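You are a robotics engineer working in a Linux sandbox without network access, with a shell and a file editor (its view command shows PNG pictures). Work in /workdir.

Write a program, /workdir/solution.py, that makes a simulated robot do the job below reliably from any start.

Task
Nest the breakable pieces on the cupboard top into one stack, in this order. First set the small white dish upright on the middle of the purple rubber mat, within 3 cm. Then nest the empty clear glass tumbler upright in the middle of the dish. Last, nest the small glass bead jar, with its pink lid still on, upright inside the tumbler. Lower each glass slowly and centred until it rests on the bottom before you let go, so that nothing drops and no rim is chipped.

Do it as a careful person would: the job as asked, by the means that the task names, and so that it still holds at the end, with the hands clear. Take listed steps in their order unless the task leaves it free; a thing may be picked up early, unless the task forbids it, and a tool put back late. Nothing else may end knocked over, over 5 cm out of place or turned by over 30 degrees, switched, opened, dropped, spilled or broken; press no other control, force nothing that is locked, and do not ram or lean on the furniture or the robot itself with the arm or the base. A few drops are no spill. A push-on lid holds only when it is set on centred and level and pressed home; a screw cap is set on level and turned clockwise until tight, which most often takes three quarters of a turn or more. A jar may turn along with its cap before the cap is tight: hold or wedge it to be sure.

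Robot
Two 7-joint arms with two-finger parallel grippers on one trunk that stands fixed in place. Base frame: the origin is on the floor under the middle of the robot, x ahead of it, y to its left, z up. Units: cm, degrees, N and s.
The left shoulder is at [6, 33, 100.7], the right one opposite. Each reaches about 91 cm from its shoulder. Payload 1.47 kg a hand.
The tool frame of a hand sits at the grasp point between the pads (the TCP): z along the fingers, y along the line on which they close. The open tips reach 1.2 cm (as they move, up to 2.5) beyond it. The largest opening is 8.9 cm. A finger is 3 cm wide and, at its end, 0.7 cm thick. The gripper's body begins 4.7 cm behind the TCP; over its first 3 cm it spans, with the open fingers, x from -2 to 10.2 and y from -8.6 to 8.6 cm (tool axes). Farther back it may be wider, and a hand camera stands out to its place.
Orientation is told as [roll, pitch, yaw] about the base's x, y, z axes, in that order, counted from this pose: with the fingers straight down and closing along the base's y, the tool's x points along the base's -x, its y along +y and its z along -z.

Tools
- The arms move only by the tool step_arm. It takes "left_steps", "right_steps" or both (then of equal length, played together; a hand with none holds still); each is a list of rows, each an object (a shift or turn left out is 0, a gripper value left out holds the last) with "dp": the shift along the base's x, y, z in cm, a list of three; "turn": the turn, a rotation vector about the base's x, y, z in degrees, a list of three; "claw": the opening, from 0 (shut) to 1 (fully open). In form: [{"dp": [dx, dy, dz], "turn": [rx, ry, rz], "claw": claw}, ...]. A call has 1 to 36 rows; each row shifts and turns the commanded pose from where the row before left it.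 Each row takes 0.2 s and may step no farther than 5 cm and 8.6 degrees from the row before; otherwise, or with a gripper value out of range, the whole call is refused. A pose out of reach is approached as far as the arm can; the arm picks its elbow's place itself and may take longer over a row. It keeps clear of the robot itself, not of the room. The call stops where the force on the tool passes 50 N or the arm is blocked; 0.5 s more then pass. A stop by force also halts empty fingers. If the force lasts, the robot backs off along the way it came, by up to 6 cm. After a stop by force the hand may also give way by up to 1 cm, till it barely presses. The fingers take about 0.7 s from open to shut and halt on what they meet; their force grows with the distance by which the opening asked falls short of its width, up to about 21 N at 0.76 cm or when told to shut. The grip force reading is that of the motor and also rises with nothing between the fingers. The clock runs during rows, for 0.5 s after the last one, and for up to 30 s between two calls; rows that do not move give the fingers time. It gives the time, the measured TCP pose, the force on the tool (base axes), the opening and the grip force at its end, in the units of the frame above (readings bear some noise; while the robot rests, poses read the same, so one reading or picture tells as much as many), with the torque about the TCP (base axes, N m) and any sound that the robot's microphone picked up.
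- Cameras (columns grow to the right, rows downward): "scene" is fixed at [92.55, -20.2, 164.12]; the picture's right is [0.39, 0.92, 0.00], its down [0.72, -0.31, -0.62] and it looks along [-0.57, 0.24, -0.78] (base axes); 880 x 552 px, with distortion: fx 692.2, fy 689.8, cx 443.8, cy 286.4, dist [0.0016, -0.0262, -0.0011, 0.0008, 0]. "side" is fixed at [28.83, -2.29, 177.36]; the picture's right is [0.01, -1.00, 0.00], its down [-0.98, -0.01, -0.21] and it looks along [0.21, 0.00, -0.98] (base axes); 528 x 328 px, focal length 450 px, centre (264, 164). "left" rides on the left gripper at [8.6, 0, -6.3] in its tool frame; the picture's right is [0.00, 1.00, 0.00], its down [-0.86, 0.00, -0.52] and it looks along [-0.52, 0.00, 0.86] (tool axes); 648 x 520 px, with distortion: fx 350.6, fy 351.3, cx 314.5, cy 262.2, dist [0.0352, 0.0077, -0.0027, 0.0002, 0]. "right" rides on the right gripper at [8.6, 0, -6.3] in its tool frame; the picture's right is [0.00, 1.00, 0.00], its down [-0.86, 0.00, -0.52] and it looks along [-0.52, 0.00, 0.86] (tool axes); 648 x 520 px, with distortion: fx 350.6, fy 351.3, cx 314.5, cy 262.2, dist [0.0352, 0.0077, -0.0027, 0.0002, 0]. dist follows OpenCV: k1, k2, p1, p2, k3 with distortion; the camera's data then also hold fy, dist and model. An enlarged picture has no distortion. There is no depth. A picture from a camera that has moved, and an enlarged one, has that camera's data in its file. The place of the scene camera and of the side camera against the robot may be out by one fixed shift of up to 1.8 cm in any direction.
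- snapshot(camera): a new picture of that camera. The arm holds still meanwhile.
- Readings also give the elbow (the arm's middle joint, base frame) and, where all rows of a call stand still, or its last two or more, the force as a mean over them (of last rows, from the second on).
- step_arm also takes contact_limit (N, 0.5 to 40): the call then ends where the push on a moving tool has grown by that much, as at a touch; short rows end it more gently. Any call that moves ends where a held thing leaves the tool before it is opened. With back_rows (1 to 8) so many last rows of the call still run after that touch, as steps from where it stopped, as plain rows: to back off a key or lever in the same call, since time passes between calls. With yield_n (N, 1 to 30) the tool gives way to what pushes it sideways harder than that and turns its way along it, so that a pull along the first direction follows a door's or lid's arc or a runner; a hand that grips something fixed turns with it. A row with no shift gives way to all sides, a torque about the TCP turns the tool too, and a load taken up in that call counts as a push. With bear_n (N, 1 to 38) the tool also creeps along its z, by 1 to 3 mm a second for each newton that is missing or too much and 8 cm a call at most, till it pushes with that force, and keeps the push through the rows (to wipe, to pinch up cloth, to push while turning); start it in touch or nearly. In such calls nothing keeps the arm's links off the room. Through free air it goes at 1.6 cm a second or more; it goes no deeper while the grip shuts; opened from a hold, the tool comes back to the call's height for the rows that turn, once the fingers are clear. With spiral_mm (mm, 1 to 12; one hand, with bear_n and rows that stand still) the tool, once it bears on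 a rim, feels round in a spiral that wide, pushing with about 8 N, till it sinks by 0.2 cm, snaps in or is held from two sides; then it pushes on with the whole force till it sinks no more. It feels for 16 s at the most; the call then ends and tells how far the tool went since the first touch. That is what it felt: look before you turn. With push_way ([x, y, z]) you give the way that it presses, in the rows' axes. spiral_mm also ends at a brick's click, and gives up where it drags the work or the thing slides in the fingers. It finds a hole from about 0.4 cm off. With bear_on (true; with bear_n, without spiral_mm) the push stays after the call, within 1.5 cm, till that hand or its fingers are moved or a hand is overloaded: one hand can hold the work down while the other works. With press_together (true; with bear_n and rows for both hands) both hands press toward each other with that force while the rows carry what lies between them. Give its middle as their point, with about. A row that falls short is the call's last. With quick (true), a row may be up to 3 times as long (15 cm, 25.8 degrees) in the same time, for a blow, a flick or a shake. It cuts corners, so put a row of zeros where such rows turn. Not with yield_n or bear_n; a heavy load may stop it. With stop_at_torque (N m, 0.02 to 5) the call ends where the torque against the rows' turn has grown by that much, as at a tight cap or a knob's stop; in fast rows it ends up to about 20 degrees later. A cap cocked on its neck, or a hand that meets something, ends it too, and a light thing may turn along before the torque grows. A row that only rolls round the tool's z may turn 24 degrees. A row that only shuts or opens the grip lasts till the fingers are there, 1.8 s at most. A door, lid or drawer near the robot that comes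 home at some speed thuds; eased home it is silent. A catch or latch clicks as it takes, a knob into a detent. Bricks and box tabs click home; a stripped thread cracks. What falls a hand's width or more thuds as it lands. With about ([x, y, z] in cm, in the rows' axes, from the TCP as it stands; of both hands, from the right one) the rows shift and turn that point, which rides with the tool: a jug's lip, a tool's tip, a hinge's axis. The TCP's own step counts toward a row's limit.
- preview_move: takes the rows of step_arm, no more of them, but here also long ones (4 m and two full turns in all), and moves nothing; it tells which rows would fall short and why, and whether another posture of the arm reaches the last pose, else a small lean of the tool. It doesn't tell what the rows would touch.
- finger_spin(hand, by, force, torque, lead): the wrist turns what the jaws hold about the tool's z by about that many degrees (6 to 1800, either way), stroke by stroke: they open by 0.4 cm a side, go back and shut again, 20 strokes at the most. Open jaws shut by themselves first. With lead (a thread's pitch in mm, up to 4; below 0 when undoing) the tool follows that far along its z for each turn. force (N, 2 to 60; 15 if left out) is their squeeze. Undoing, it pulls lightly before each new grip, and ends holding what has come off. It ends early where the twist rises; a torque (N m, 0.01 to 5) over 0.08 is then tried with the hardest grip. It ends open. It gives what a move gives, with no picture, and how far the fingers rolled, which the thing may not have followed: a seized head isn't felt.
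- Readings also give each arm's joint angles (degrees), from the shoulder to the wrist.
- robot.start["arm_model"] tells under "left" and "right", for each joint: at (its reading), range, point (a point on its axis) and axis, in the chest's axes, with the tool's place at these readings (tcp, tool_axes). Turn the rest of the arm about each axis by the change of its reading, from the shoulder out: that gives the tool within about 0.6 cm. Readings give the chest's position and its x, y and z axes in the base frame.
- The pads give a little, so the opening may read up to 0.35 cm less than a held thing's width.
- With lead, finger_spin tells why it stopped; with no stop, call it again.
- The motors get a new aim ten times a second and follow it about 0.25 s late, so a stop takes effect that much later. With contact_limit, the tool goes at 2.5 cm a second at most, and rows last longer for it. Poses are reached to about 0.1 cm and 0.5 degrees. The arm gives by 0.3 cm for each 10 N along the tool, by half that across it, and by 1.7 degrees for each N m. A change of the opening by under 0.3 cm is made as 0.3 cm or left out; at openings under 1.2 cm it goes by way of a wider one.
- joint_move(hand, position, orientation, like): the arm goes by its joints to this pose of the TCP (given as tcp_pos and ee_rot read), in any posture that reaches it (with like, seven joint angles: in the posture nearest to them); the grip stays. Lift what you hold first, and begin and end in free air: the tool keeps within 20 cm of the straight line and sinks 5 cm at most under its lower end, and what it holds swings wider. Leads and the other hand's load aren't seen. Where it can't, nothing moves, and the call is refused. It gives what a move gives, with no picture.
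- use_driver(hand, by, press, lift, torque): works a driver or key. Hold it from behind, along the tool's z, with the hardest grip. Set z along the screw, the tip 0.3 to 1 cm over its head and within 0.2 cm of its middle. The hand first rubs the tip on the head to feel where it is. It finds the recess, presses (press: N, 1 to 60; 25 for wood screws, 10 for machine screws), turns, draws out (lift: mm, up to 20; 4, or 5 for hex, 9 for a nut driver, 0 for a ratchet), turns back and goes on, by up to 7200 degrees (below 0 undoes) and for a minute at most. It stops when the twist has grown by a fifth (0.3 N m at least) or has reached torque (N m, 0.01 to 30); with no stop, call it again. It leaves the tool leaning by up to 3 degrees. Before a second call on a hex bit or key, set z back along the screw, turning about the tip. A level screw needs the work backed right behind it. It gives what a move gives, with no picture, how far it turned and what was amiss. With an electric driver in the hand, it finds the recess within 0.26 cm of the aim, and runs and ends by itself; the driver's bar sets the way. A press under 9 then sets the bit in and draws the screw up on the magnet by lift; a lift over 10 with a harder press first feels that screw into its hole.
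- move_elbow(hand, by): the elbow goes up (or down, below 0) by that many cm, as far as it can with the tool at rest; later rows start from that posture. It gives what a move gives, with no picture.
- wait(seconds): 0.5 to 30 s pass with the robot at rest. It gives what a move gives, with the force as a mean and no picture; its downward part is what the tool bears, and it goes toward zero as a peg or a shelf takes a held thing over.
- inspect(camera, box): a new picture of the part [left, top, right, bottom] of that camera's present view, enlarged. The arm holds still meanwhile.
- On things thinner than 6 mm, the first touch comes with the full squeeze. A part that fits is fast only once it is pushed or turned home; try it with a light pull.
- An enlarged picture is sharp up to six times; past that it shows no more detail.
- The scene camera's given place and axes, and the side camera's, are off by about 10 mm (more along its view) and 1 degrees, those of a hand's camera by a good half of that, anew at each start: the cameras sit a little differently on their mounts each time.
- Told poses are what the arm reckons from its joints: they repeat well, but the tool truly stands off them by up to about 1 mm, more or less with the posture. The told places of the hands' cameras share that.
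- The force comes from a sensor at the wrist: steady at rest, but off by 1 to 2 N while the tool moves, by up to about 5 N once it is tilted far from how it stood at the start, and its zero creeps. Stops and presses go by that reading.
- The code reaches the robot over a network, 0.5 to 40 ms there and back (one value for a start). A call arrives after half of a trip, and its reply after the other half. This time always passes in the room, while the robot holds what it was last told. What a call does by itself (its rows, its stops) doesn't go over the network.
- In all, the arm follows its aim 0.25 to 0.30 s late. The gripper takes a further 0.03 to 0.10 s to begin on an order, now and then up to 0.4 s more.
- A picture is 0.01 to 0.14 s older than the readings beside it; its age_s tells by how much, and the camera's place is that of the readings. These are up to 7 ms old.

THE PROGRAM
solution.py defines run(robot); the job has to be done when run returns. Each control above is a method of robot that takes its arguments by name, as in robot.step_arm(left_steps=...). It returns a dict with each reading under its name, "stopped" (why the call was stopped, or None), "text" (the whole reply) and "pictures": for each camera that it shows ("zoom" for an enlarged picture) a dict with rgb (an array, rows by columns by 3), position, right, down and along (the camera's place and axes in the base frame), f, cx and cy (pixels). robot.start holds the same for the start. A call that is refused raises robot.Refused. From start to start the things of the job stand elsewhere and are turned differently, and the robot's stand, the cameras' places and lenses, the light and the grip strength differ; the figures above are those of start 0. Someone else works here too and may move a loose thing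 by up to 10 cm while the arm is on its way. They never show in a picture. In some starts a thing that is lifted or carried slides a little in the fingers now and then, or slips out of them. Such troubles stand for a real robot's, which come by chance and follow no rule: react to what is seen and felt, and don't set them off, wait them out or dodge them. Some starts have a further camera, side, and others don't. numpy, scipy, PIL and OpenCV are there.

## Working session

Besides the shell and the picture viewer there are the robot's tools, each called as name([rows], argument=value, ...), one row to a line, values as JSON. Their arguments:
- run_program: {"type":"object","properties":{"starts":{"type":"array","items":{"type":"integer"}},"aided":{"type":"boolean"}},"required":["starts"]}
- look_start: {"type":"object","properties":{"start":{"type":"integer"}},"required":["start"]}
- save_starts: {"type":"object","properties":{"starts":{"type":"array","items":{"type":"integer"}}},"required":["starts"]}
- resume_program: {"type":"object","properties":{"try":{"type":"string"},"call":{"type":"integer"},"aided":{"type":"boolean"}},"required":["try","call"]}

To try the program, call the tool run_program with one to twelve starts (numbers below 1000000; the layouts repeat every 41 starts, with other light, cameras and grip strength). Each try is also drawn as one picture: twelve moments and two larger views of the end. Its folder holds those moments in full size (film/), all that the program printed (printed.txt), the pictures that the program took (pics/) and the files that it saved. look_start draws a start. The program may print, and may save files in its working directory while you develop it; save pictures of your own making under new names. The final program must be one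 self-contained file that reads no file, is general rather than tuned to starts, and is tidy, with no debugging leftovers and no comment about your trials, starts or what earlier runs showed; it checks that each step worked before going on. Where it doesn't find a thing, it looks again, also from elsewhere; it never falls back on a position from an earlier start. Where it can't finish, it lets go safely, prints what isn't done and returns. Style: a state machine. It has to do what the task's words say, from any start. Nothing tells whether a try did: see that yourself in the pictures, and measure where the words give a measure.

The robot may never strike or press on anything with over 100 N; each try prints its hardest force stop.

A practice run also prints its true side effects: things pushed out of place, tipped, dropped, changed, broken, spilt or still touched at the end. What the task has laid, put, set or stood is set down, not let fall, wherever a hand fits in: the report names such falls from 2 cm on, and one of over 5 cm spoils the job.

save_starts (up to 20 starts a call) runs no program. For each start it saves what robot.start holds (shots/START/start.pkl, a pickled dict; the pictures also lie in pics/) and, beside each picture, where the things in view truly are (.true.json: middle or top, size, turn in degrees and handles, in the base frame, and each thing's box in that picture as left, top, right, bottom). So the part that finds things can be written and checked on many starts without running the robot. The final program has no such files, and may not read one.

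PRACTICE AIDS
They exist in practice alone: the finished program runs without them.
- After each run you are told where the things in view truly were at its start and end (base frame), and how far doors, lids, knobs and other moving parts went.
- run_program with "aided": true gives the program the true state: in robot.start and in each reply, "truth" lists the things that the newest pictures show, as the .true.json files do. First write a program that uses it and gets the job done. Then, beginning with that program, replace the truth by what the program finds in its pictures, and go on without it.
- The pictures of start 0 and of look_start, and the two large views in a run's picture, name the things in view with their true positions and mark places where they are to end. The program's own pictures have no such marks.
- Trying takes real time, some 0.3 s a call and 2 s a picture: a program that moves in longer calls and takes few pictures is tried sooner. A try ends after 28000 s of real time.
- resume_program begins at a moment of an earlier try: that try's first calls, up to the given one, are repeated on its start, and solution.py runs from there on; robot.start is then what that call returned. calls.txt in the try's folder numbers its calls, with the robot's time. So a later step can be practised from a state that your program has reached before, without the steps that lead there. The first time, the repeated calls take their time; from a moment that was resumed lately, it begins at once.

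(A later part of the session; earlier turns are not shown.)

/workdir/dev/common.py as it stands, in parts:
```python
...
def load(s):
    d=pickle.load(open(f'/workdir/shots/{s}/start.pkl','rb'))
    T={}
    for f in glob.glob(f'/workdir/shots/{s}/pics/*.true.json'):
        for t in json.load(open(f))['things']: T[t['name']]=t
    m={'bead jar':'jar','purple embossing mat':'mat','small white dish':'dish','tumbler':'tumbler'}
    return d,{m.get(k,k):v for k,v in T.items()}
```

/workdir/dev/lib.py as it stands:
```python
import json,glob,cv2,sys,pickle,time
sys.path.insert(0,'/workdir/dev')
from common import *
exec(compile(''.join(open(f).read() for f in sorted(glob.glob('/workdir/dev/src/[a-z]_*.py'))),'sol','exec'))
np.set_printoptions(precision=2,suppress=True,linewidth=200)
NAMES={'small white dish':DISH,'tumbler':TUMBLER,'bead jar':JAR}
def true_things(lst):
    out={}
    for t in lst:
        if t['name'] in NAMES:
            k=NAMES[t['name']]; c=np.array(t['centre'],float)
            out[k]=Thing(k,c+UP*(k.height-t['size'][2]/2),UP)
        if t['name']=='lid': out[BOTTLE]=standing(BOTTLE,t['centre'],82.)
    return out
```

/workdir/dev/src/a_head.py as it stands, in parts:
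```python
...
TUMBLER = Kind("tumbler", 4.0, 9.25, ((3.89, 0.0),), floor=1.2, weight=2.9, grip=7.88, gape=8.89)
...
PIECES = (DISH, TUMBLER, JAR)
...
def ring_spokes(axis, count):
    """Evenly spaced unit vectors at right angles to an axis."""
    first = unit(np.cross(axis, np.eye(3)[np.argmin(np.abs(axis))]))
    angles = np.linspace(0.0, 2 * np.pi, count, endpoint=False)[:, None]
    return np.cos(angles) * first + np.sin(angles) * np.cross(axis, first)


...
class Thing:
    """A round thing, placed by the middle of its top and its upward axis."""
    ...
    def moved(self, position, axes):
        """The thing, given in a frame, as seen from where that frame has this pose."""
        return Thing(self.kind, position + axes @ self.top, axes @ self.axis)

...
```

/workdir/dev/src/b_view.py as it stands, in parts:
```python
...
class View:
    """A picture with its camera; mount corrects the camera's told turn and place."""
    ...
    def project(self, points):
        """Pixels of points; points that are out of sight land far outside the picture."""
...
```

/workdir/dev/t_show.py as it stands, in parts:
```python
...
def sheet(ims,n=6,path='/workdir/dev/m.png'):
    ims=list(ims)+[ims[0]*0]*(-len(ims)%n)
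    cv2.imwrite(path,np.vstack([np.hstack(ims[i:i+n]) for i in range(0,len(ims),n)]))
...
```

```bash
cd /workdir && cat > dev/t_inhand.py <<'EOF'
from t_show import *
S=pickle.load(open(sys.argv[1]+'/shots.pkl','rb')); want=list(map(int,sys.argv[2:]))
ims=[]
for s in S:
    if s['n'] not in want: continue
    v=View(s['pic'],s['mount']); im=s['pic']['rgb'][:,:,::-1].copy()
    if s['load']:
        k={x.name:x for x in PIECES}[s['load'][0]]
        th=Thing(k,*s['load'][1:]).moved(*s['pose'])
        for r,d in k.circles+(((3.5,9.25),) if k is TUMBLER else ()):
            for q in v.project(th.top-d*th.axis+r*ring_spokes(th.axis,40)): cv2.circle(im,tuple(np.round(q).astype(int)),1,(0,0,255),-1)
    cv2.putText(im,f"{s['n']} {s['state']}",(5,25),0,.8,(0,200,0),2)
    ims.append(im)
sheet(ims,3)
EOF
cd dev && python t_inhand.py ../runs/013_start32 101 104 109
```

```text
(no output)
```

View /workdir/dev/m.png

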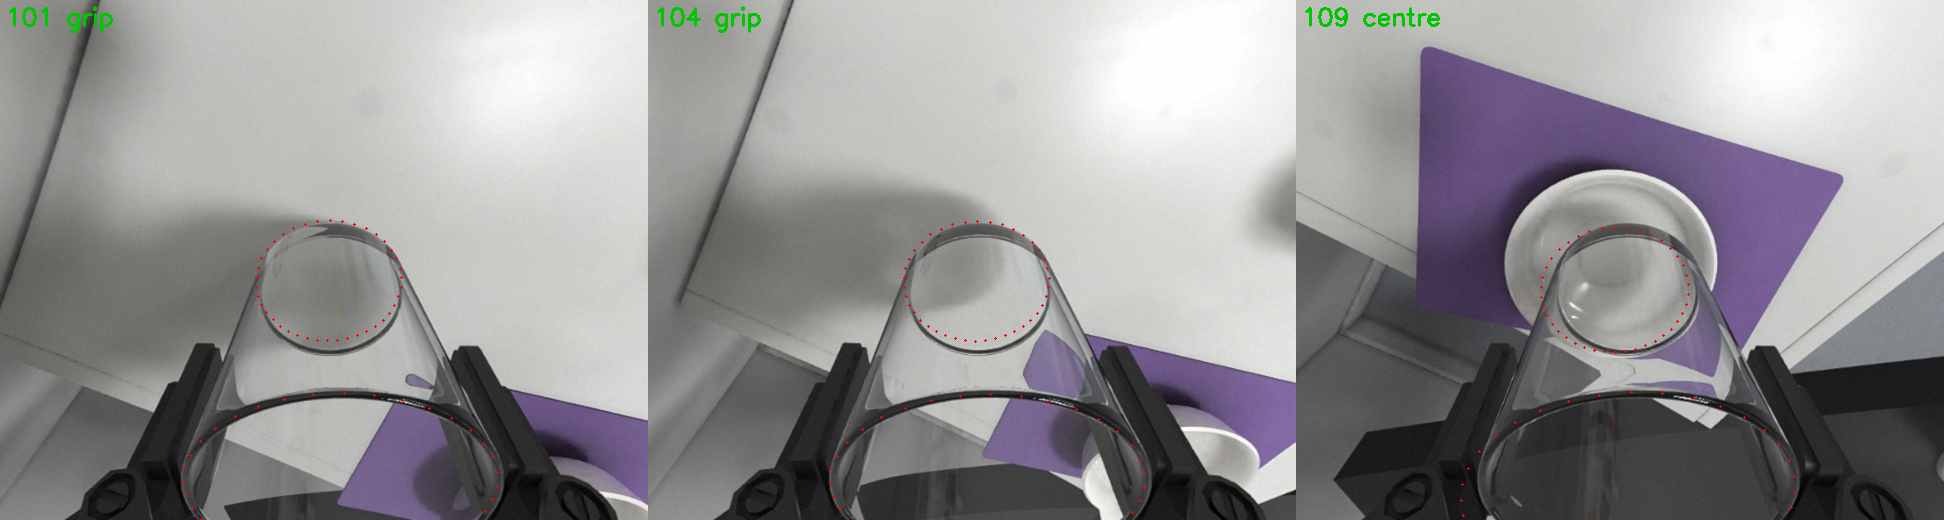

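```bash
cd /workdir; wc -l dev/src/*.py; cat dev/src/a_head.py dev/src/b_view.py
```

```text
  148 dev/src/a_head.py
  227 dev/src/b_view.py
  142 dev/src/c_ring.py
  134 dev/src/d_arm.py
  311 dev/src/e_hand.py
   66 dev/src/f_grasp.py
  367 dev/src/g_job.py
 1395 total
"""Nest a dish, a tumbler and a bead jar into one stack on the purple mat.

A state machine (class Job) drives the work.  The hand cameras are first
calibrated on the mat.  Each piece is then found by its round rim, taken with a
grasp that is planned for reach and clearance, checked in the fingers, centred
over what lies below it and lowered until its weight has left the hand.
Lengths are in cm, angles in degrees unless a name says otherwise.
"""
from dataclasses import dataclass, replace
from functools import cached_property
from itertools import product

import cv2
import numpy as np
from scipy import ndimage
from scipy.optimize import least_squares
from scipy.spatial.transform import Rotation

UP = np.array([0.0, 0.0, 1.0])
TOOL_DOWN = np.diag([-1.0, 1.0, -1.0])

CUPBOARD_HEIGHT = 82.0
CUPBOARD_DEPTH = 50.0
MAT_HALF = np.array([11.3, 7.6])
MAT_HEIGHT = CUPBOARD_HEIGHT + 0.15


@dataclass(frozen=True)
class Kind:
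    """Shape of a round, upright thing."""
    name: str
    radius: float        # at its widest
    height: float
    circles: tuple       # (radius, depth under the top) of the circles that outline its top part
    floor: float = 0.0   # how far above its foot the next piece rests in it
    weight: float = 0.0  # N
    grip: float = 0.0    # opening of the fingers that hold it
    gape: float = 0.0    # opening of the fingers that go round it

    @property
    def ring(self):
        return self.circles[0][0]


DISH = Kind("dish", 5.55, 3.55, ((5.5, 0.0),), floor=1.1, weight=1.5, grip=0.66, gape=3.0)
TUMBLER = Kind("tumbler", 4.0, 9.25, ((3.89, 0.0),), floor=1.2, weight=2.9, grip=7.88, gape=8.89)
JAR = Kind("jar", 3.0, 9.65, ((2.44, 0.0), (2.5, 1.8)), weight=1.3, grip=5.03, gape=7.0)
BOTTLE = Kind("bottle", 3.6, 21.8, ((1.5, 0.0), (1.5, 1.5)))
PIECES = (DISH, TUMBLER, JAR)
BELOW = {TUMBLER: DISH, JAR: TUMBLER}


# ---------------------------------------------------------------- geometry

def unit(vector):
    return vector / np.linalg.norm(vector, axis=-1, keepdims=True)


def turn(rotation_vector):
    """Rotation matrices from rotation vectors in radians."""
    return Rotation.from_rotvec(rotation_vector).as_matrix()


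def turn_between(first, second):
    """Rotation vectors in radians that take the first axes to the second."""
    return Rotation.from_matrix(second @ np.swapaxes(first, -1, -2)).as_rotvec()


def heading(angle):
    """Level unit vectors at the given angles from the base's x."""
    angle = np.radians(angle)
    return np.stack([np.cos(angle), np.sin(angle), np.zeros_like(angle)], axis=-1)


def bearing(vector):
    return np.degrees(np.arctan2(vector[..., 1], vector[..., 0]))


def tool_axes(azimuth, lean, roll=0.0):
    """Fingers that lean from straight down toward an azimuth; at roll 0 the camera rides on top."""
    angles = np.stack(np.broadcast_arrays(azimuth, np.negative(lean), np.add(roll, 180.0)), axis=-1)
    return Rotation.from_euler("ZYZ", angles, degrees=True).as_matrix() @ TOOL_DOWN


def spins(step):
    """Turns about the vertical, all round."""
    return turn(np.radians(np.arange(0.0, 360.0, step))[:, None] * UP)


def righted(axes, load):
    """The tool axes nearest to these with which a load stands upright."""
    return Rotation.align_vectors(UP, axes @ load.axis)[0].as_matrix() @ axes


def combinations(*values):
    """One array for each list of values, together running through all combinations."""
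    return np.array(list(product(*values)), dtype=float).T


def ring_spokes(axis, count):
    """Evenly spaced unit vectors at right angles to an axis."""
    first = unit(np.cross(axis, np.eye(3)[np.argmin(np.abs(axis))]))
    angles = np.linspace(0.0, 2 * np.pi, count, endpoint=False)[:, None]
    return np.cos(angles) * first + np.sin(angles) * np.cross(axis, first)


@dataclass
class Thing:
    """A round thing, placed by the middle of its top and its upward axis."""
    kind: Kind
    top: np.ndarray
    axis: np.ndarray

    @property
    def foot(self):
        return self.top - self.kind.height * self.axis

    @property
    def tilt(self):
        return np.degrees(np.arccos(np.clip(self.axis[2], -1.0, 1.0)))

    @property
    def rim(self):
        return self.top + self.kind.ring * ring_spokes(self.axis, 16)

    def apart(self, place):
        """The level distance from the middle of its top to a place."""
        return np.linalg.norm(self.top[:2] - place[:2])

    def moved(self, position, axes):
        """The thing, given in a frame, as seen from where that frame has this pose."""
        return Thing(self.kind, position + axes @ self.top, axes @ self.axis)

    def within(self, position, axes):
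        """The thing in the frame that has this pose."""
        return Thing(self.kind, (self.top - position) @ axes, self.axis @ axes)


def standing(kind, place, height):
    """An upright thing whose foot is at this place and height."""
    return Thing(kind, np.array([place[0], place[1], height + kind.height]), UP)


def nested(kind, base):
    """A thing that stands in the middle of another."""
    return standing(kind, base.top, base.foot[2] + base.kind.floor)


# ---------------------------------------------------------------- pictures

class View:
    """A picture with its camera; mount corrects the camera's told turn and place."""

    def __init__(self, picture, mount=np.zeros(6)):
        self.picture = picture
        told = Rotation.from_matrix(np.array([picture[k] for k in ("right", "down", "along")]).T).as_matrix()
        self.axes = told @ turn(mount[:3])
        self.position = np.asarray(picture["position"], float) + told @ mount[3:]
        self.focal = np.array([picture["f"], picture.get("fy", picture["f"])], float)
        self.centre = np.array([picture["cx"], picture["cy"]], float) - 0.5
        self.dist = np.asarray(picture.get("dist", np.zeros(5)), float)
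        self.size = np.array(picture["rgb"].shape[1::-1])

    def project(self, points):
        """Pixels of points; points that are out of sight land far outside the picture."""
        local = (points - self.position) @ self.axes
        depth = np.maximum(local[..., 2], 1e-3)
        x, y = local[..., 0] / depth, local[..., 1] / depth
        k1, k2, p1, p2, k3 = self.dist
        r2 = np.minimum(x * x + y * y, 2.0)
        gain = 1 + r2 * (k1 + r2 * (k2 + r2 * k3))
        bent = np.stack([x * gain + 2 * p1 * x * y + p2 * (r2 + 2 * x * x),
                         y * gain + 2 * p2 * x * y + p1 * (r2 + 2 * y * y)], axis=-1)
        return np.where(r2[..., None] < 2.0, bent * self.focal + self.centre, -1e3)

    def inside(self, pixels, border=3):
        return np.all((pixels >= border) & (pixels < self.size - 1 - border), axis=-1)

    def local_rays(self, pixels):
        """Rays through pixels, in the camera's own axes."""
        bent = ((pixels - self.centre) / self.focal).reshape(-1, 1, 2)
        flat = cv2.undistortPoints(bent, np.eye(3), self.dist).reshape(-1, 2)
        return np.column_stack([flat, np.ones(len(flat))])

    def on_level(self, local_rays, height):
        """Where rays meet a level plane."""
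        rays = local_rays @ self.axes.T
        return self.position + rays * ((height - self.position[2]) / np.minimum(rays[:, 2:], -1e-3))

    def sample(self, image, points):
        """Values of an image at a 2-D array of points, and which of them are in the picture."""
        pixels = self.project(points).astype(np.float32)
        return cv2.remap(image, pixels, None, cv2.INTER_LINEAR, borderMode=cv2.BORDER_REPLICATE), self.inside(pixels)

    def pixel_size(self, point):
        return np.linalg.norm(point - self.position) / self.focal[0]

    @cached_property
    def logs(self):
        """Logarithms of the colour channels, counted from the picture's white."""
        logs = np.log(cv2.GaussianBlur(self.picture["rgb"].astype(np.float32), (0, 0), 0.7) + 8.0)
        coarse = logs[::4, ::4].reshape(-1, 3)
        level = coarse.mean(axis=1)
        bright = coarse[(level >= np.percentile(level, 60)) & (np.ptp(coarse, axis=1) < 0.35)]
        return logs - np.median(bright if len(bright) else coarse, axis=0)

    @cached_property
    def shade(self):
        return self.logs.mean(axis=2)

    @cached_property
    def tints(self):
        """Red and blue against green."""
        logs = cv2.GaussianBlur(self.logs, (0, 0), 0.8)
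        return logs[..., 0] - logs[..., 1], logs[..., 2] - logs[..., 1]

    @cached_property
    def purple(self):
        red, blue = self.tints
        return (red > 0.14) & (blue > 0.3) & (blue > red + 0.03) & (self.shade > -2.0)

    @cached_property
    def pink(self):
        """From 0 to 1, how well each pixel matches the jar's lid."""
        red, blue = self.tints
        hue = np.clip((red - blue - 0.04) / 0.08, 0, 1) * np.clip((blue + 0.06) / 0.06, 0, 1)
        return (np.clip((red - 0.08) / 0.16, 0, 1) * hue * (red < 0.8) * (self.shade > -1.9)).astype(np.float32)

    @cached_property
    def yellow(self):
        """From 0 to 1, how well each pixel matches the bottle's cap."""
        red, blue = self.tints
        return (np.clip((-blue - 0.3) / 0.4, 0, 1) * (red > 0.0) * (red < 0.45)).astype(np.float32)


def level_grid(centre, half, cell, height):
    """Points of a level square, indexed by x and y."""
    steps = np.arange(-half, half + cell / 2, cell)
    return np.stack(np.broadcast_arrays(centre[0] + steps[:, None], centre[1] + steps[None, :], height), axis=-1)


# ---------------------------------------------------------------- the mat and the cameras' mounts

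def mat_outline(view):
    """Rays, in the camera's axes, to the mat's edge where it lies against the bright cupboard."""
    mask = cv2.morphologyEx(view.purple.astype(np.uint8), cv2.MORPH_OPEN, np.ones((5, 5), np.uint8))
    contours = cv2.findContours(mask, cv2.RETR_EXTERNAL, cv2.CHAIN_APPROX_NONE)[0]
    contour = max(contours, key=cv2.contourArea, default=None)
    if contour is None or cv2.contourArea(contour) * view.pixel_size(view.position * [1, 1, 0] + MAT_HEIGHT * UP) ** 2 < 25:
        return np.zeros((0, 3))
    pixels = contour[:, 0].astype(float)
    along = unit(np.roll(pixels, -4, axis=0) - np.roll(pixels, 4, axis=0) + 1e-6)
    outward = np.column_stack([-along[:, 1], along[:, 0]])
    steps = np.arange(-5.0, 5.1, 0.5)
    probes = (pixels[:, None] + steps[None, :, None] * outward[:, None]).astype(np.float32)
    green = cv2.remap(np.exp(view.logs[..., 1]), probes, None, cv2.INTER_LINEAR)
    low, high = green[:, :3].mean(axis=1), green[:, -3:].mean(axis=1)
    share = np.clip((green - low[:, None]) / np.maximum(high - low, 1e-3)[:, None], -0.3, 1.3)
    crossing = np.argmax(share > 0.5, axis=1).clip(1)
    before, after = share[np.arange(len(share)), crossing - 1], share[np.arange(len(share)), crossing]
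    offset = steps[crossing] - 0.5 * (after - 0.5) / np.maximum(after - before, 1e-3)
    good = (high > 1.6 * low) & (np.abs(offset) < 3) & view.inside(pixels, 7)
    edge = (pixels + offset[:, None] * outward)[good]
    return view.local_rays(edge[::max(1, len(edge) // 150)]) if len(edge) >= 40 else np.zeros((0, 3))


def mat_distance(points, mat):
    """Signed distance of points from the edge of the mat, which is [x, y, turn]."""
    axes = heading(np.array([mat[2], mat[2] + 90.0]))[:, :2]
    return np.max(np.abs((points[..., :2] - mat[:2]) @ axes.T) - MAT_HALF, axis=-1)


def mat_points(mat):
    """Points of a coarse grid that spans the mat with a margin."""
    shares = combinations((-1.15, 0.0, 1.15), (-1.15, 0.0, 1.15)).T
    return np.append(mat[:2], MAT_HEIGHT) + shares * MAT_HALF @ heading(np.array([mat[2], mat[2] + 90.0]))


def find_mat(view):
    """The mat as [x, y, turn], or None unless enough of its outline shows to fix its middle."""
    rays = mat_outline(view)
    if not len(rays):
        return None
    points = view.on_level(rays, MAT_HEIGHT)[:, :2]
    (x, y), _, angle = cv2.minAreaRect(points.astype(np.float32))
    fits = [least_squares(lambda mat: mat_distance(points, mat), [x, y, angle + quarter], loss="cauchy", f_scale=0.3)
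            for quarter in (0.0, 90.0)]
    mat = min(fits, key=lambda fit: fit.cost).x
    near = points[np.abs(mat_distance(points, mat)) < 0.7] - mat[:2]
    sides = near @ heading(np.array([mat[2], mat[2] + 90.0]))[:, :2].T
    seen = [np.sum(sign * sides[:, k] > MAT_HALF[k] - 0.7) >= 10 for k in (0, 1) for sign in (-1, 1)]
    return mat if sum(seen) >= 3 and len(near) > 0.6 * len(points) else None


def fit_mount(pictures, mat):
    """The mount that makes one hand camera's pictures agree on the mat, and their worst misfit."""
    outlines = [(picture, mat_outline(View(picture))) for picture in pictures]
    outlines = [(picture, rays) for picture, rays in outlines if len(rays)]
    spread = np.array([0.012] * 3 + [0.7] * 3)

    def misfits(values):
        return [mat_distance(View(picture, values[:6]).on_level(rays, MAT_HEIGHT), values[6:]) for picture, rays in outlines]

    values = np.concatenate([np.zeros(6), mat])
    for scale in (1.0, 0.25, 0.08):
        values = least_squares(lambda v: np.concatenate(misfits(v) + [0.3 * scale * v[:6] / spread]), values,
                               x_scale=np.append(spread, [1, 1, 3]), loss="cauchy", f_scale=scale).x
    return values[:6], values[6:], max(np.median(np.abs(misfit)) for misfit in misfits(values))


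# ---------------------------------------------------------------- the cupboard and the wall

EDGE_CELL = 0.3


def level_edges(view, centre):
    """Places and normal directions of the edges in a picture, laid onto the cupboard top."""
    grid = level_grid(centre, 75.0, EDGE_CELL, CUPBOARD_HEIGHT)
    shade, seen = view.sample(view.shade, grid)
    usable = ndimage.binary_erosion(seen & ~view.sample(view.purple.astype(np.uint8), grid)[0].astype(bool), iterations=3)
    lit = ndimage.maximum_filter(shade, 7) > -0.6
    slopes = [ndimage.gaussian_filter(shade, 1.0, order=order) for order in ((0, 1), (1, 0))]
    edges = cv2.Canny(*[np.clip(2000 * slope, -3e4, 3e4).astype(np.int16) for slope in slopes], 8, 20, L2gradient=True)
    keep = (edges > 0) & usable & lit
    return grid[keep], np.degrees(np.arctan2(slopes[0][keep], slopes[1][keep]))


def line_lengths(edges, angle, offsets, width):
    """How long a stretch of edge lies along each line with this normal and these offsets."""
    points, normals = edges
    points = points[np.abs((normals - angle + 90) % 180 - 90) < 12]
    along = np.round(points @ heading(angle + 90.0) / 1.5).astype(int)
    across = np.round((points @ heading(angle) - offsets[0]) / (offsets[1] - offsets[0])).astype(int)
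    keep = (across >= 0) & (across < len(offsets))
    hits = np.zeros((len(offsets), 301), bool)
    hits[across[keep], along[keep].clip(-150, 150) + 150] = True
    return 1.5 * ndimage.maximum_filter1d(hits, width, axis=0).sum(axis=1)


def find_wall(views, mat, shoulders):
    """The wall behind the cupboard as (direction of its normal, offset), by the cupboard's outline."""
    edges = [level_edges(view, mat) for view in views]
    offsets = np.arange(-60.0, 60.1, 0.5)
    depth = round(CUPBOARD_DEPTH / 0.5)
    middle = np.append(mat[:2], 0.0)
    lengths = {}
    for angle in range(180):
        each = [line_lengths((points - middle, normals), float(angle), offsets, 2) for points, normals in edges]
        lengths[angle] = sum(ndimage.maximum_filter1d(np.clip(length - 12.0, 0, 35), 9) for length in each)
        lengths[angle + 180] = lengths[angle][::-1]
    best = (0.0, None)
    for angle, length in lengths.items():
        normal = heading(float(angle))
        nearest = max(np.max((shoulders - middle) @ normal) + 10.0, 5.0)
        allowed = (offsets[depth:] > nearest) & (offsets[depth:] < CUPBOARD_DEPTH - 3.0)
        score = allowed * np.sqrt(length[depth:] * length[:-depth]) + allowed * 0.3 * lengths[(angle + 90) % 360].max()
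        score = ndimage.uniform_filter1d(score, 5)
        if score.max() > best[0]:
            best = (score.max(), (float(angle), offsets[depth:][score.argmax()] + middle @ normal))
    return best[1]


def refine_wall(views, mat, wall):
    """The wall, set onto the dark seam that runs between it and the cupboard top."""
    points, normals = (np.concatenate(parts) for parts in zip(*[level_edges(view, mat) for view in views]))
    points = points[np.abs((normals - wall[0]) % 360 - 180) < 20]
    middle, normal = np.append(mat[:2], 0.0), heading(wall[0])
    pivot = middle + (wall[1] - middle @ normal) * normal
    turns, shifts = combinations(np.arange(-3.0, 3.1, 0.25), np.arange(-3.5, 3.0, 0.1))
    directions = heading(wall[0] + turns)
    offsets = directions @ pivot + shifts
    votes = np.sum(np.abs(points @ directions.T - offsets) < 0.25, axis=0)
    return (wall[0] + turns[votes.argmax()], offsets[votes.argmax()] + 0.25) if votes.max() > 80 else wall
```

```bash
cd /workdir; cat dev/src/c_ring.py dev/src/d_arm.py
```

```text
# ---------------------------------------------------------------- round things

SEARCH_CELL = 0.2
SPOKES = 96


def ring_hints(view, kind, centre, half):
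    """The likeliest places, within a level square, for the top of a thing of this kind that stands on the cupboard."""
    grid = level_grid(centre, half + kind.ring, SEARCH_CELL, CUPBOARD_HEIGHT + kind.height)
    offsets = level_grid((0, 0), kind.ring + 1.0, SEARCH_CELL, 0.0)
    radius, angle = np.linalg.norm(offsets, axis=-1), np.radians(bearing(offsets))
    shade, seen = view.sample(view.shade, grid)
    if kind in (JAR, BOTTLE):
        disc, rim = radius < kind.ring, (radius > kind.ring + 0.3) & (radius < kind.ring + 1.0)
        colour = view.sample(view.pink if kind is JAR else view.yellow, grid)[0]
        score = cv2.filter2D(colour * seen, -1, disc / disc.sum() - 0.7 * rim / rim.sum())
    else:
        if kind is DISH:
            x, y = (ndimage.gaussian_filter(shade, 0.8, order=order) for order in ((1, 0), (0, 1)))
            wave = -(x + 1j * y) / np.sqrt(x * x + y * y + 0.006 ** 2)
        else:
            xx, xy, yy = (ndimage.gaussian_filter(shade, 1.0, order=order) for order in ((2, 0), (1, 1), (0, 2)))
            wave, angle = xx - yy + 2j * xy, 2 * angle
            wave = wave * (xx + yy > 0) * np.abs(wave) / (np.abs(wave) ** 2 + 0.025 ** 2)
        wave *= ndimage.binary_erosion(seen, iterations=2) & (ndimage.maximum_filter(shade, 5) > -1.2)
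        band = np.exp(-0.5 * ((radius - kind.ring - 0.05) / 0.12) ** 2)
        score = sum(cv2.filter2D(part.astype(np.float32), -1, band * weight / band.sum())
                    for part, weight in ((wave.real, np.cos(angle)), (wave.imag, np.sin(angle))))
    peaks = np.argwhere((score == ndimage.maximum_filter(score, 11)) & (score > 0.12))
    return [grid[i, j] for i, j in sorted(peaks, key=lambda peak: -score[tuple(peak)])[:5]]


def hidden(eye, points, centres, radii):
    """Which points (..., P, 3) lie behind one of the spheres (..., K, 3) as seen from an eye (..., 3)."""
    sight = points - eye[..., None, :]
    length = np.linalg.norm(sight, axis=-1, keepdims=True)
    spheres = centres - eye[..., None, :]
    ahead = (sight / length) @ np.swapaxes(spheres, -1, -2)
    along = np.clip(ahead, 0, length)
    return np.any(np.sum(spheres ** 2, axis=-1)[..., None, :] - 2 * along * ahead + along ** 2 < radii ** 2, axis=-1)


def outline(eye, thing):
    """Spokes round a thing, and for each the radius and the depth of the circle that an eye sees outermost."""
    spokes = ring_spokes(thing.axis, SPOKES)
    circles = np.array(thing.kind.circles)
    above, toward = (eye - thing.top) @ thing.axis, spokes @ (eye - thing.top)
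    shrink = above / (above + circles[:, 1])
    radius, depth = circles[np.argmax(toward[:, None] * (1 - shrink) + shrink * circles[:, 0], axis=1)].T
    return spokes, radius, depth


def edge_response(view, kind, points, blur):
    """How much each point, of rows that run outward across an outline, looks like it; 1 is just enough."""
    def slope(rows):
        return ndimage.gaussian_filter1d(rows, blur, axis=1, order=1) * blur

    shade = view.sample(view.shade, points)[0]
    if kind is DISH:
        return -slope(np.exp(3 * (shade - max(np.percentile(shade, 80), -0.7)))) / 0.012
    if kind is TUMBLER:
        shade = ndimage.gaussian_filter1d(shade, 0.7 * blur, axis=1)
        flank = round(3 * blur)
        return (np.minimum(np.roll(shade, flank, axis=1), np.roll(shade, -flank, axis=1)) - shade) / 0.08
    fading = -slope(view.sample(view.pink if kind is JAR else view.yellow, points)[0])
    return (fading + np.abs(slope(shade)) * np.clip(fading / 0.03, 0, 1)) / 0.05


def outline_marks(view, thing, reach, spheres):
    """Where a thing's outline shows within reach of where it should: rays, and each one's circle.

    Also gives the share of the outline that is in sight.
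    """
    spokes, radius, depth = outline(view.position, thing)
    expected = thing.top + radius[:, None] * spokes - depth[:, None] * thing.axis
    step = 0.5 * view.pixel_size(thing.top)
    blur = max(0.09 / step if thing.kind is TUMBLER else 0.0, 1.6)
    padding = round(3 * blur) + 2
    offsets = step * np.arange(-int(reach / step) - padding, int(reach / step) + padding + 1)
    points = expected[:, None] + offsets[:, None] * spokes[:, None]
    response = edge_response(view, thing.kind, points, blur)
    peak = response[:, padding:-padding].argmax(axis=1) + padding
    before, at, after = (response[np.arange(SPOKES), peak + shift] for shift in (-1, 0, 1))
    found = offsets[peak] + step * np.clip(0.5 * (before - after) / np.minimum(before - 2 * at + after, -1e-9), -1, 1)
    in_sight = view.inside(view.project(points)).all(axis=1) & ~hidden(view.position, expected, *spheres)
    marked = in_sight & (at > 1.0) & (at >= before) & (at >= after)
    rays = expected + found[:, None] * spokes - view.position
    return (rays[marked], radius[marked], depth[marked]), in_sight.mean()


def forgiving_loss(count):
    """A loss that forgives outliers among the first residuals and keeps the others square."""
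    def loss(squares):
        return np.where(np.arange(len(squares)) < count, [np.log1p(squares), 1 / (1 + squares), -1 / (1 + squares) ** 2],
                        [squares, np.ones_like(squares), np.zeros_like(squares)])
    return loss


@dataclass
class Sighting:
    thing: Thing
    support: float    # the share of the outline that bears the fit out
    in_sight: float   # the share of the outline that could

    @property
    def sure(self):
        return self.support >= max(0.28, 0.55 * self.in_sight)


def fit_outline(view, guess, spheres, reach=0.8, rise=0.02, tilt=0.02):
    """Fit a thing to its outline in a picture; rise (cm) and tilt are how far it may depart from the guess."""
    sideways = ring_spokes(guess.axis, 4)[:2]
    spread = np.array([3.0, 3.0, rise, np.radians(tilt), np.radians(tilt)])
    pixel = view.pixel_size(guess.top)

    def posed(values):
        return Thing(guess.kind, guess.top + values[:2] @ sideways + values[2] * guess.axis,
                     unit(guess.axis + values[3:] @ sideways))

    def misfit(values, rays, radius, depth):
        thing = posed(values)
        centres = thing.top - depth[:, None] * thing.axis - view.position
        return np.linalg.norm(rays * (centres @ thing.axis / (rays @ thing.axis))[:, None] - centres, axis=1) - radius

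    values = np.zeros(5)
    for width in (reach, 0.6 * reach, 0.3, 0.2):
        marks, in_sight = outline_marks(view, posed(values), max(width, 2.0 * pixel), spheres)
        if len(marks[0]) < 12:
            return Sighting(guess, 0.0, in_sight)
        scale = max(0.25 * width, 0.5 * pixel)
        values = least_squares(lambda v: np.append(misfit(v, *marks), scale * v / spread), values,
                               x_scale=spread, loss=forgiving_loss(len(marks[0])), f_scale=scale).x
    return Sighting(posed(values), np.sum(np.abs(misfit(values, *marks)) < max(0.08, 0.9 * pixel)) / SPOKES, in_sight)


def search(view, kind, centre, half, spheres):
    """The best sighting of a thing of this kind that stands within a square on the cupboard, or None."""
    sightings = [fit_outline(view, Thing(kind, top, UP), spheres) for top in ring_hints(view, kind, centre, half)]
    best = max(sightings, key=lambda sighting: sighting.support, default=None)
    return best if best and best.support >= 0.55 else None


# ---------------------------------------------------------------- the arms' model

FULL_OPENING = 8.89
CAMERA_PLACE = np.array([8.6, 0.0, -6.3])
CAMERA_AXES = np.array([[0.0, 1.0, 0.0], [-0.8564, 0.0, -0.5164], [-0.5164, 0.0, 0.8564]]).T
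CAMERA_FIELD = np.array([0.85, 0.69])
PALM_SPHERES = np.array(
    [[0, y, -6.7, 2.2] for y in (-3, -1, 1, 3)] + [[0, y, -10, 3.0] for y in (-2.2, 2.2)]
    + [[0, y, -13.3, 3.7] for y in (-1.4, 1.4)] + [[0, 0, -17, 4.0], [0, 0, -21, 4.2], [0, 0, -25, 4.8]]
    + [[-4.2, 0, -9.8, 2.7], [0, 5, -16.5, 1.3], [0, -5, -16.5, 1.3], [6, 0, -10.2, 1.2], [9.2, 0, -8.1, 1.9]])


def tip_reach(opening):
    """How far the finger tips reach beyond the TCP; they swing on links 5.5 cm long."""
    return np.sqrt(5.5 ** 2 - (opening / 2 - 0.9) ** 2) - 3.0


def finger_spheres(opening):
    """Rows of [x, y, z, radius] in the tool frame that cover both fingers and their links."""
    face, tip = opening / 2, tip_reach(opening)
    bend = np.array([np.interp(opening, [0, 1.8, 6.1, 8.9], along) for along in ([5.4, 6, 7.7, 8.6], [-3.9, -4.2, -5.5, -6.7])])
    knuckle = np.array([face + 1.0, tip - 4.5])
    one = [[x, face + 0.35, tip - back, 0.42] for x in (-1.15, -0.4, 0.4, 1.15) for back in (0.35, 1.1, 1.9, 2.7, 3.5)]
    one += [[0, face + 0.7, tip - back, 0.7] for back in (1.5, 2.5)]
    one += [[x, *knuckle, 1.0] for x in (-0.6, 0.6)]
    one += [[0, *(knuckle + share * (bend - [0.8, 0] - knuckle)), 1.0] for share in (0.5, 1.0)]
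    return np.concatenate([one, np.array(one) * [1, -1, 1, 1]])


def load_spheres(thing):
    """Rows of [x, y, z, radius] that cover a thing."""
    kind = thing.kind
    size = min(kind.radius, kind.height) / 2.5
    heights = np.linspace(0.8 * size, kind.height - 0.8 * size, int(kind.height / size))
    rims = (kind.radius - 0.9 * size) * ring_spokes(thing.axis, int(2 * np.pi * kind.radius / size / 1.5))
    centres = (thing.foot + heights[:, None, None] * thing.axis + np.vstack([rims, np.zeros(3)])).reshape(-1, 3)
    return np.column_stack([centres, np.full(len(centres), size)])


def carried(spheres, position, axes):
    """Centres and radii of spheres that ride with the tool."""
    return position[..., None, :] + spheres[:, :3] @ np.swapaxes(axes, -1, -2), spheres[:, 3]


class Chain:
    """One arm's kinematics, for many postures at once; joint angles are in radians."""

    def __init__(self, start, side):
        model = start["arm_model"][side]
        chest, origin = np.array(start["chest axes"]).T, np.array(start["chest position"])
        self.reference, self.limits = np.radians(model["at"]), np.radians(model["range"])
        self.points = np.array(model["point"]) @ chest.T + origin
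        self.axes = unit(np.array(model["axis"]) @ chest.T)
        self.crosses = np.cross(np.eye(3), self.axes[:, None])
        self.tcp = chest @ model["tcp"] + origin
        self.tool = Rotation.from_matrix(chest @ np.array(model["tool_axes"]).T).as_matrix()
        self.shoulder = self.points[0]
        self.span = np.linalg.norm(self.points[3] - self.shoulder) + np.linalg.norm(self.points[5] - self.points[3])

    def forward(self, joints):
        """The tool's position and axes, and a point and the direction of each joint's axis."""
        rotation, shift = np.eye(3) * np.ones(joints.shape[:-1] + (1, 1)), np.zeros(joints.shape[:-1] + (3,))
        points, axes = [], []
        for index, cross in enumerate(self.crosses):
            points.append(shift + rotation @ self.points[index])
            axes.append(rotation @ self.axes[index])
            angle = (joints[..., index] - self.reference[index])[..., None, None]
            rotation = rotation @ (np.eye(3) + np.sin(angle) * cross + (1 - np.cos(angle)) * (cross @ cross))
            shift = points[-1] - rotation @ self.points[index]
        return shift + rotation @ self.tcp, rotation @ self.tool, np.stack(points, -2), np.stack(axes, -2)

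    def ready(self, azimuth):
        """The folded posture, elbow up and camera on top, that faces an azimuth."""
        joints = np.radians([0.0, -35.0, 0.0, 125.0, 0.0, 70.0, 0.0]) * np.ones(np.shape(azimuth) + (1,))
        joints[..., 0] = np.radians(azimuth) * np.sign(self.axes[0, 2])
        return joints

    def follow(self, joints, position, axes, steps):
        """Postures (N, steps, 7) on straight ways to N poses by the least joint motion, and how far they miss."""
        begin, begin_axes = self.forward(joints)[:2]
        swing = turn_between(begin_axes, axes)
        postures, miss = [], np.zeros(len(joints))
        for share in np.arange(1, steps + 1) / steps:
            goal, goal_axes = begin + share * (position - begin), turn(share * swing) @ begin_axes
            for _ in range(8 if share == 1 else 3):
                at, at_axes, points, directions = self.forward(joints)
                twist = 0.5 * np.cross(at_axes, goal_axes, axis=-2).sum(axis=-1)
                error = np.concatenate([(goal - at) / 50, twist], axis=-1)
                columns = np.concatenate([np.cross(directions, at[:, None] - points) / 50, directions], axis=-1)
                change = columns @ np.linalg.solve(np.swapaxes(columns, 1, 2) @ columns + 3e-4 * np.eye(6), error[..., None])
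                joints = joints + np.clip(change[..., 0], -0.3, 0.3)
            postures.append(joints)
            miss = np.maximum(miss, 50 * np.linalg.norm(error, axis=-1) * (1.0 if share == 1 else 0.1))
        return np.stack(postures, axis=1), miss

    def solve(self, position, axes):
        """Postures for N poses, reached from the ready posture, and how far they miss."""
        postures, miss = self.follow(self.ready(bearing(position - self.shoulder)), position, axes, 6)
        return postures[:, -1], miss

    def strain(self, joints):
        """A cost for nearing a joint's limit, the full stretch or a far backward lean; infinite past the first two."""
        points = self.forward(joints)[2]
        slack = self.span - np.linalg.norm(points[..., 5, :] - self.shoulder, axis=-1)
        room = np.degrees(np.minimum(joints - self.limits[:, 0], self.limits[:, 1] - joints)).min(axis=-1)
        cost = 2.0 * np.clip(1 - slack / 3.0, 0, None) ** 2 + 2.0 * np.clip(1 - room / 25.0, 0, None) ** 2
        cost += np.clip(-np.degrees(joints[..., 1]) / 20.0 - 2.5, 0, None) ** 2
        return np.where((slack > 0.3) & (room > 4.0), cost, np.inf)

    def limb_spheres(self, joints):
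        """Centres and radii of spheres that cover the arm from its elbow, which bulges outward, to its wrist."""
        _, _, points, directions = self.forward(joints)
        elbow, wrist, flange = points[..., 3, :], points[..., 5, :], points[..., 6, :]
        back = directions[..., 4, :] * np.sign(np.sum(directions[..., 4, :] * (elbow - wrist), axis=-1, keepdims=True))
        outward = directions[..., 3, :] * np.sign(self.shoulder[1])
        centres = [elbow - outward, elbow + 7.5 * outward, wrist + 25 * back + 7.5 * outward, wrist + 25 * back,
                   wrist + 16 * back, wrist + 8 * back, wrist, (wrist + flange) / 2]
        return np.stack(centres, axis=-2), np.array([6.5, 5.3, 5.3, 6.0, 6.5, 7.0, 7.5, 5.5])


def thing_gaps(thing, centres, radii):
    """How far spheres are from a thing, taken as a solid cylinder."""
    offset = centres - (thing.top + thing.foot) / 2
    along = offset @ thing.axis
    outside = np.stack([np.linalg.norm(offset - along[..., None] * thing.axis, axis=-1) - thing.kind.radius,
                        np.abs(along) - thing.kind.height / 2], axis=-1)
    return np.linalg.norm(np.maximum(outside, 0), axis=-1) + np.minimum(outside.max(axis=-1), 0) - radii


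def crowding(gaps, wanted):
    """A cost that grows as gaps fall under the wanted ones."""
    return 6.0 * np.sum(np.clip(1 - gaps / wanted, 0, None) ** 2, axis=-1)
```

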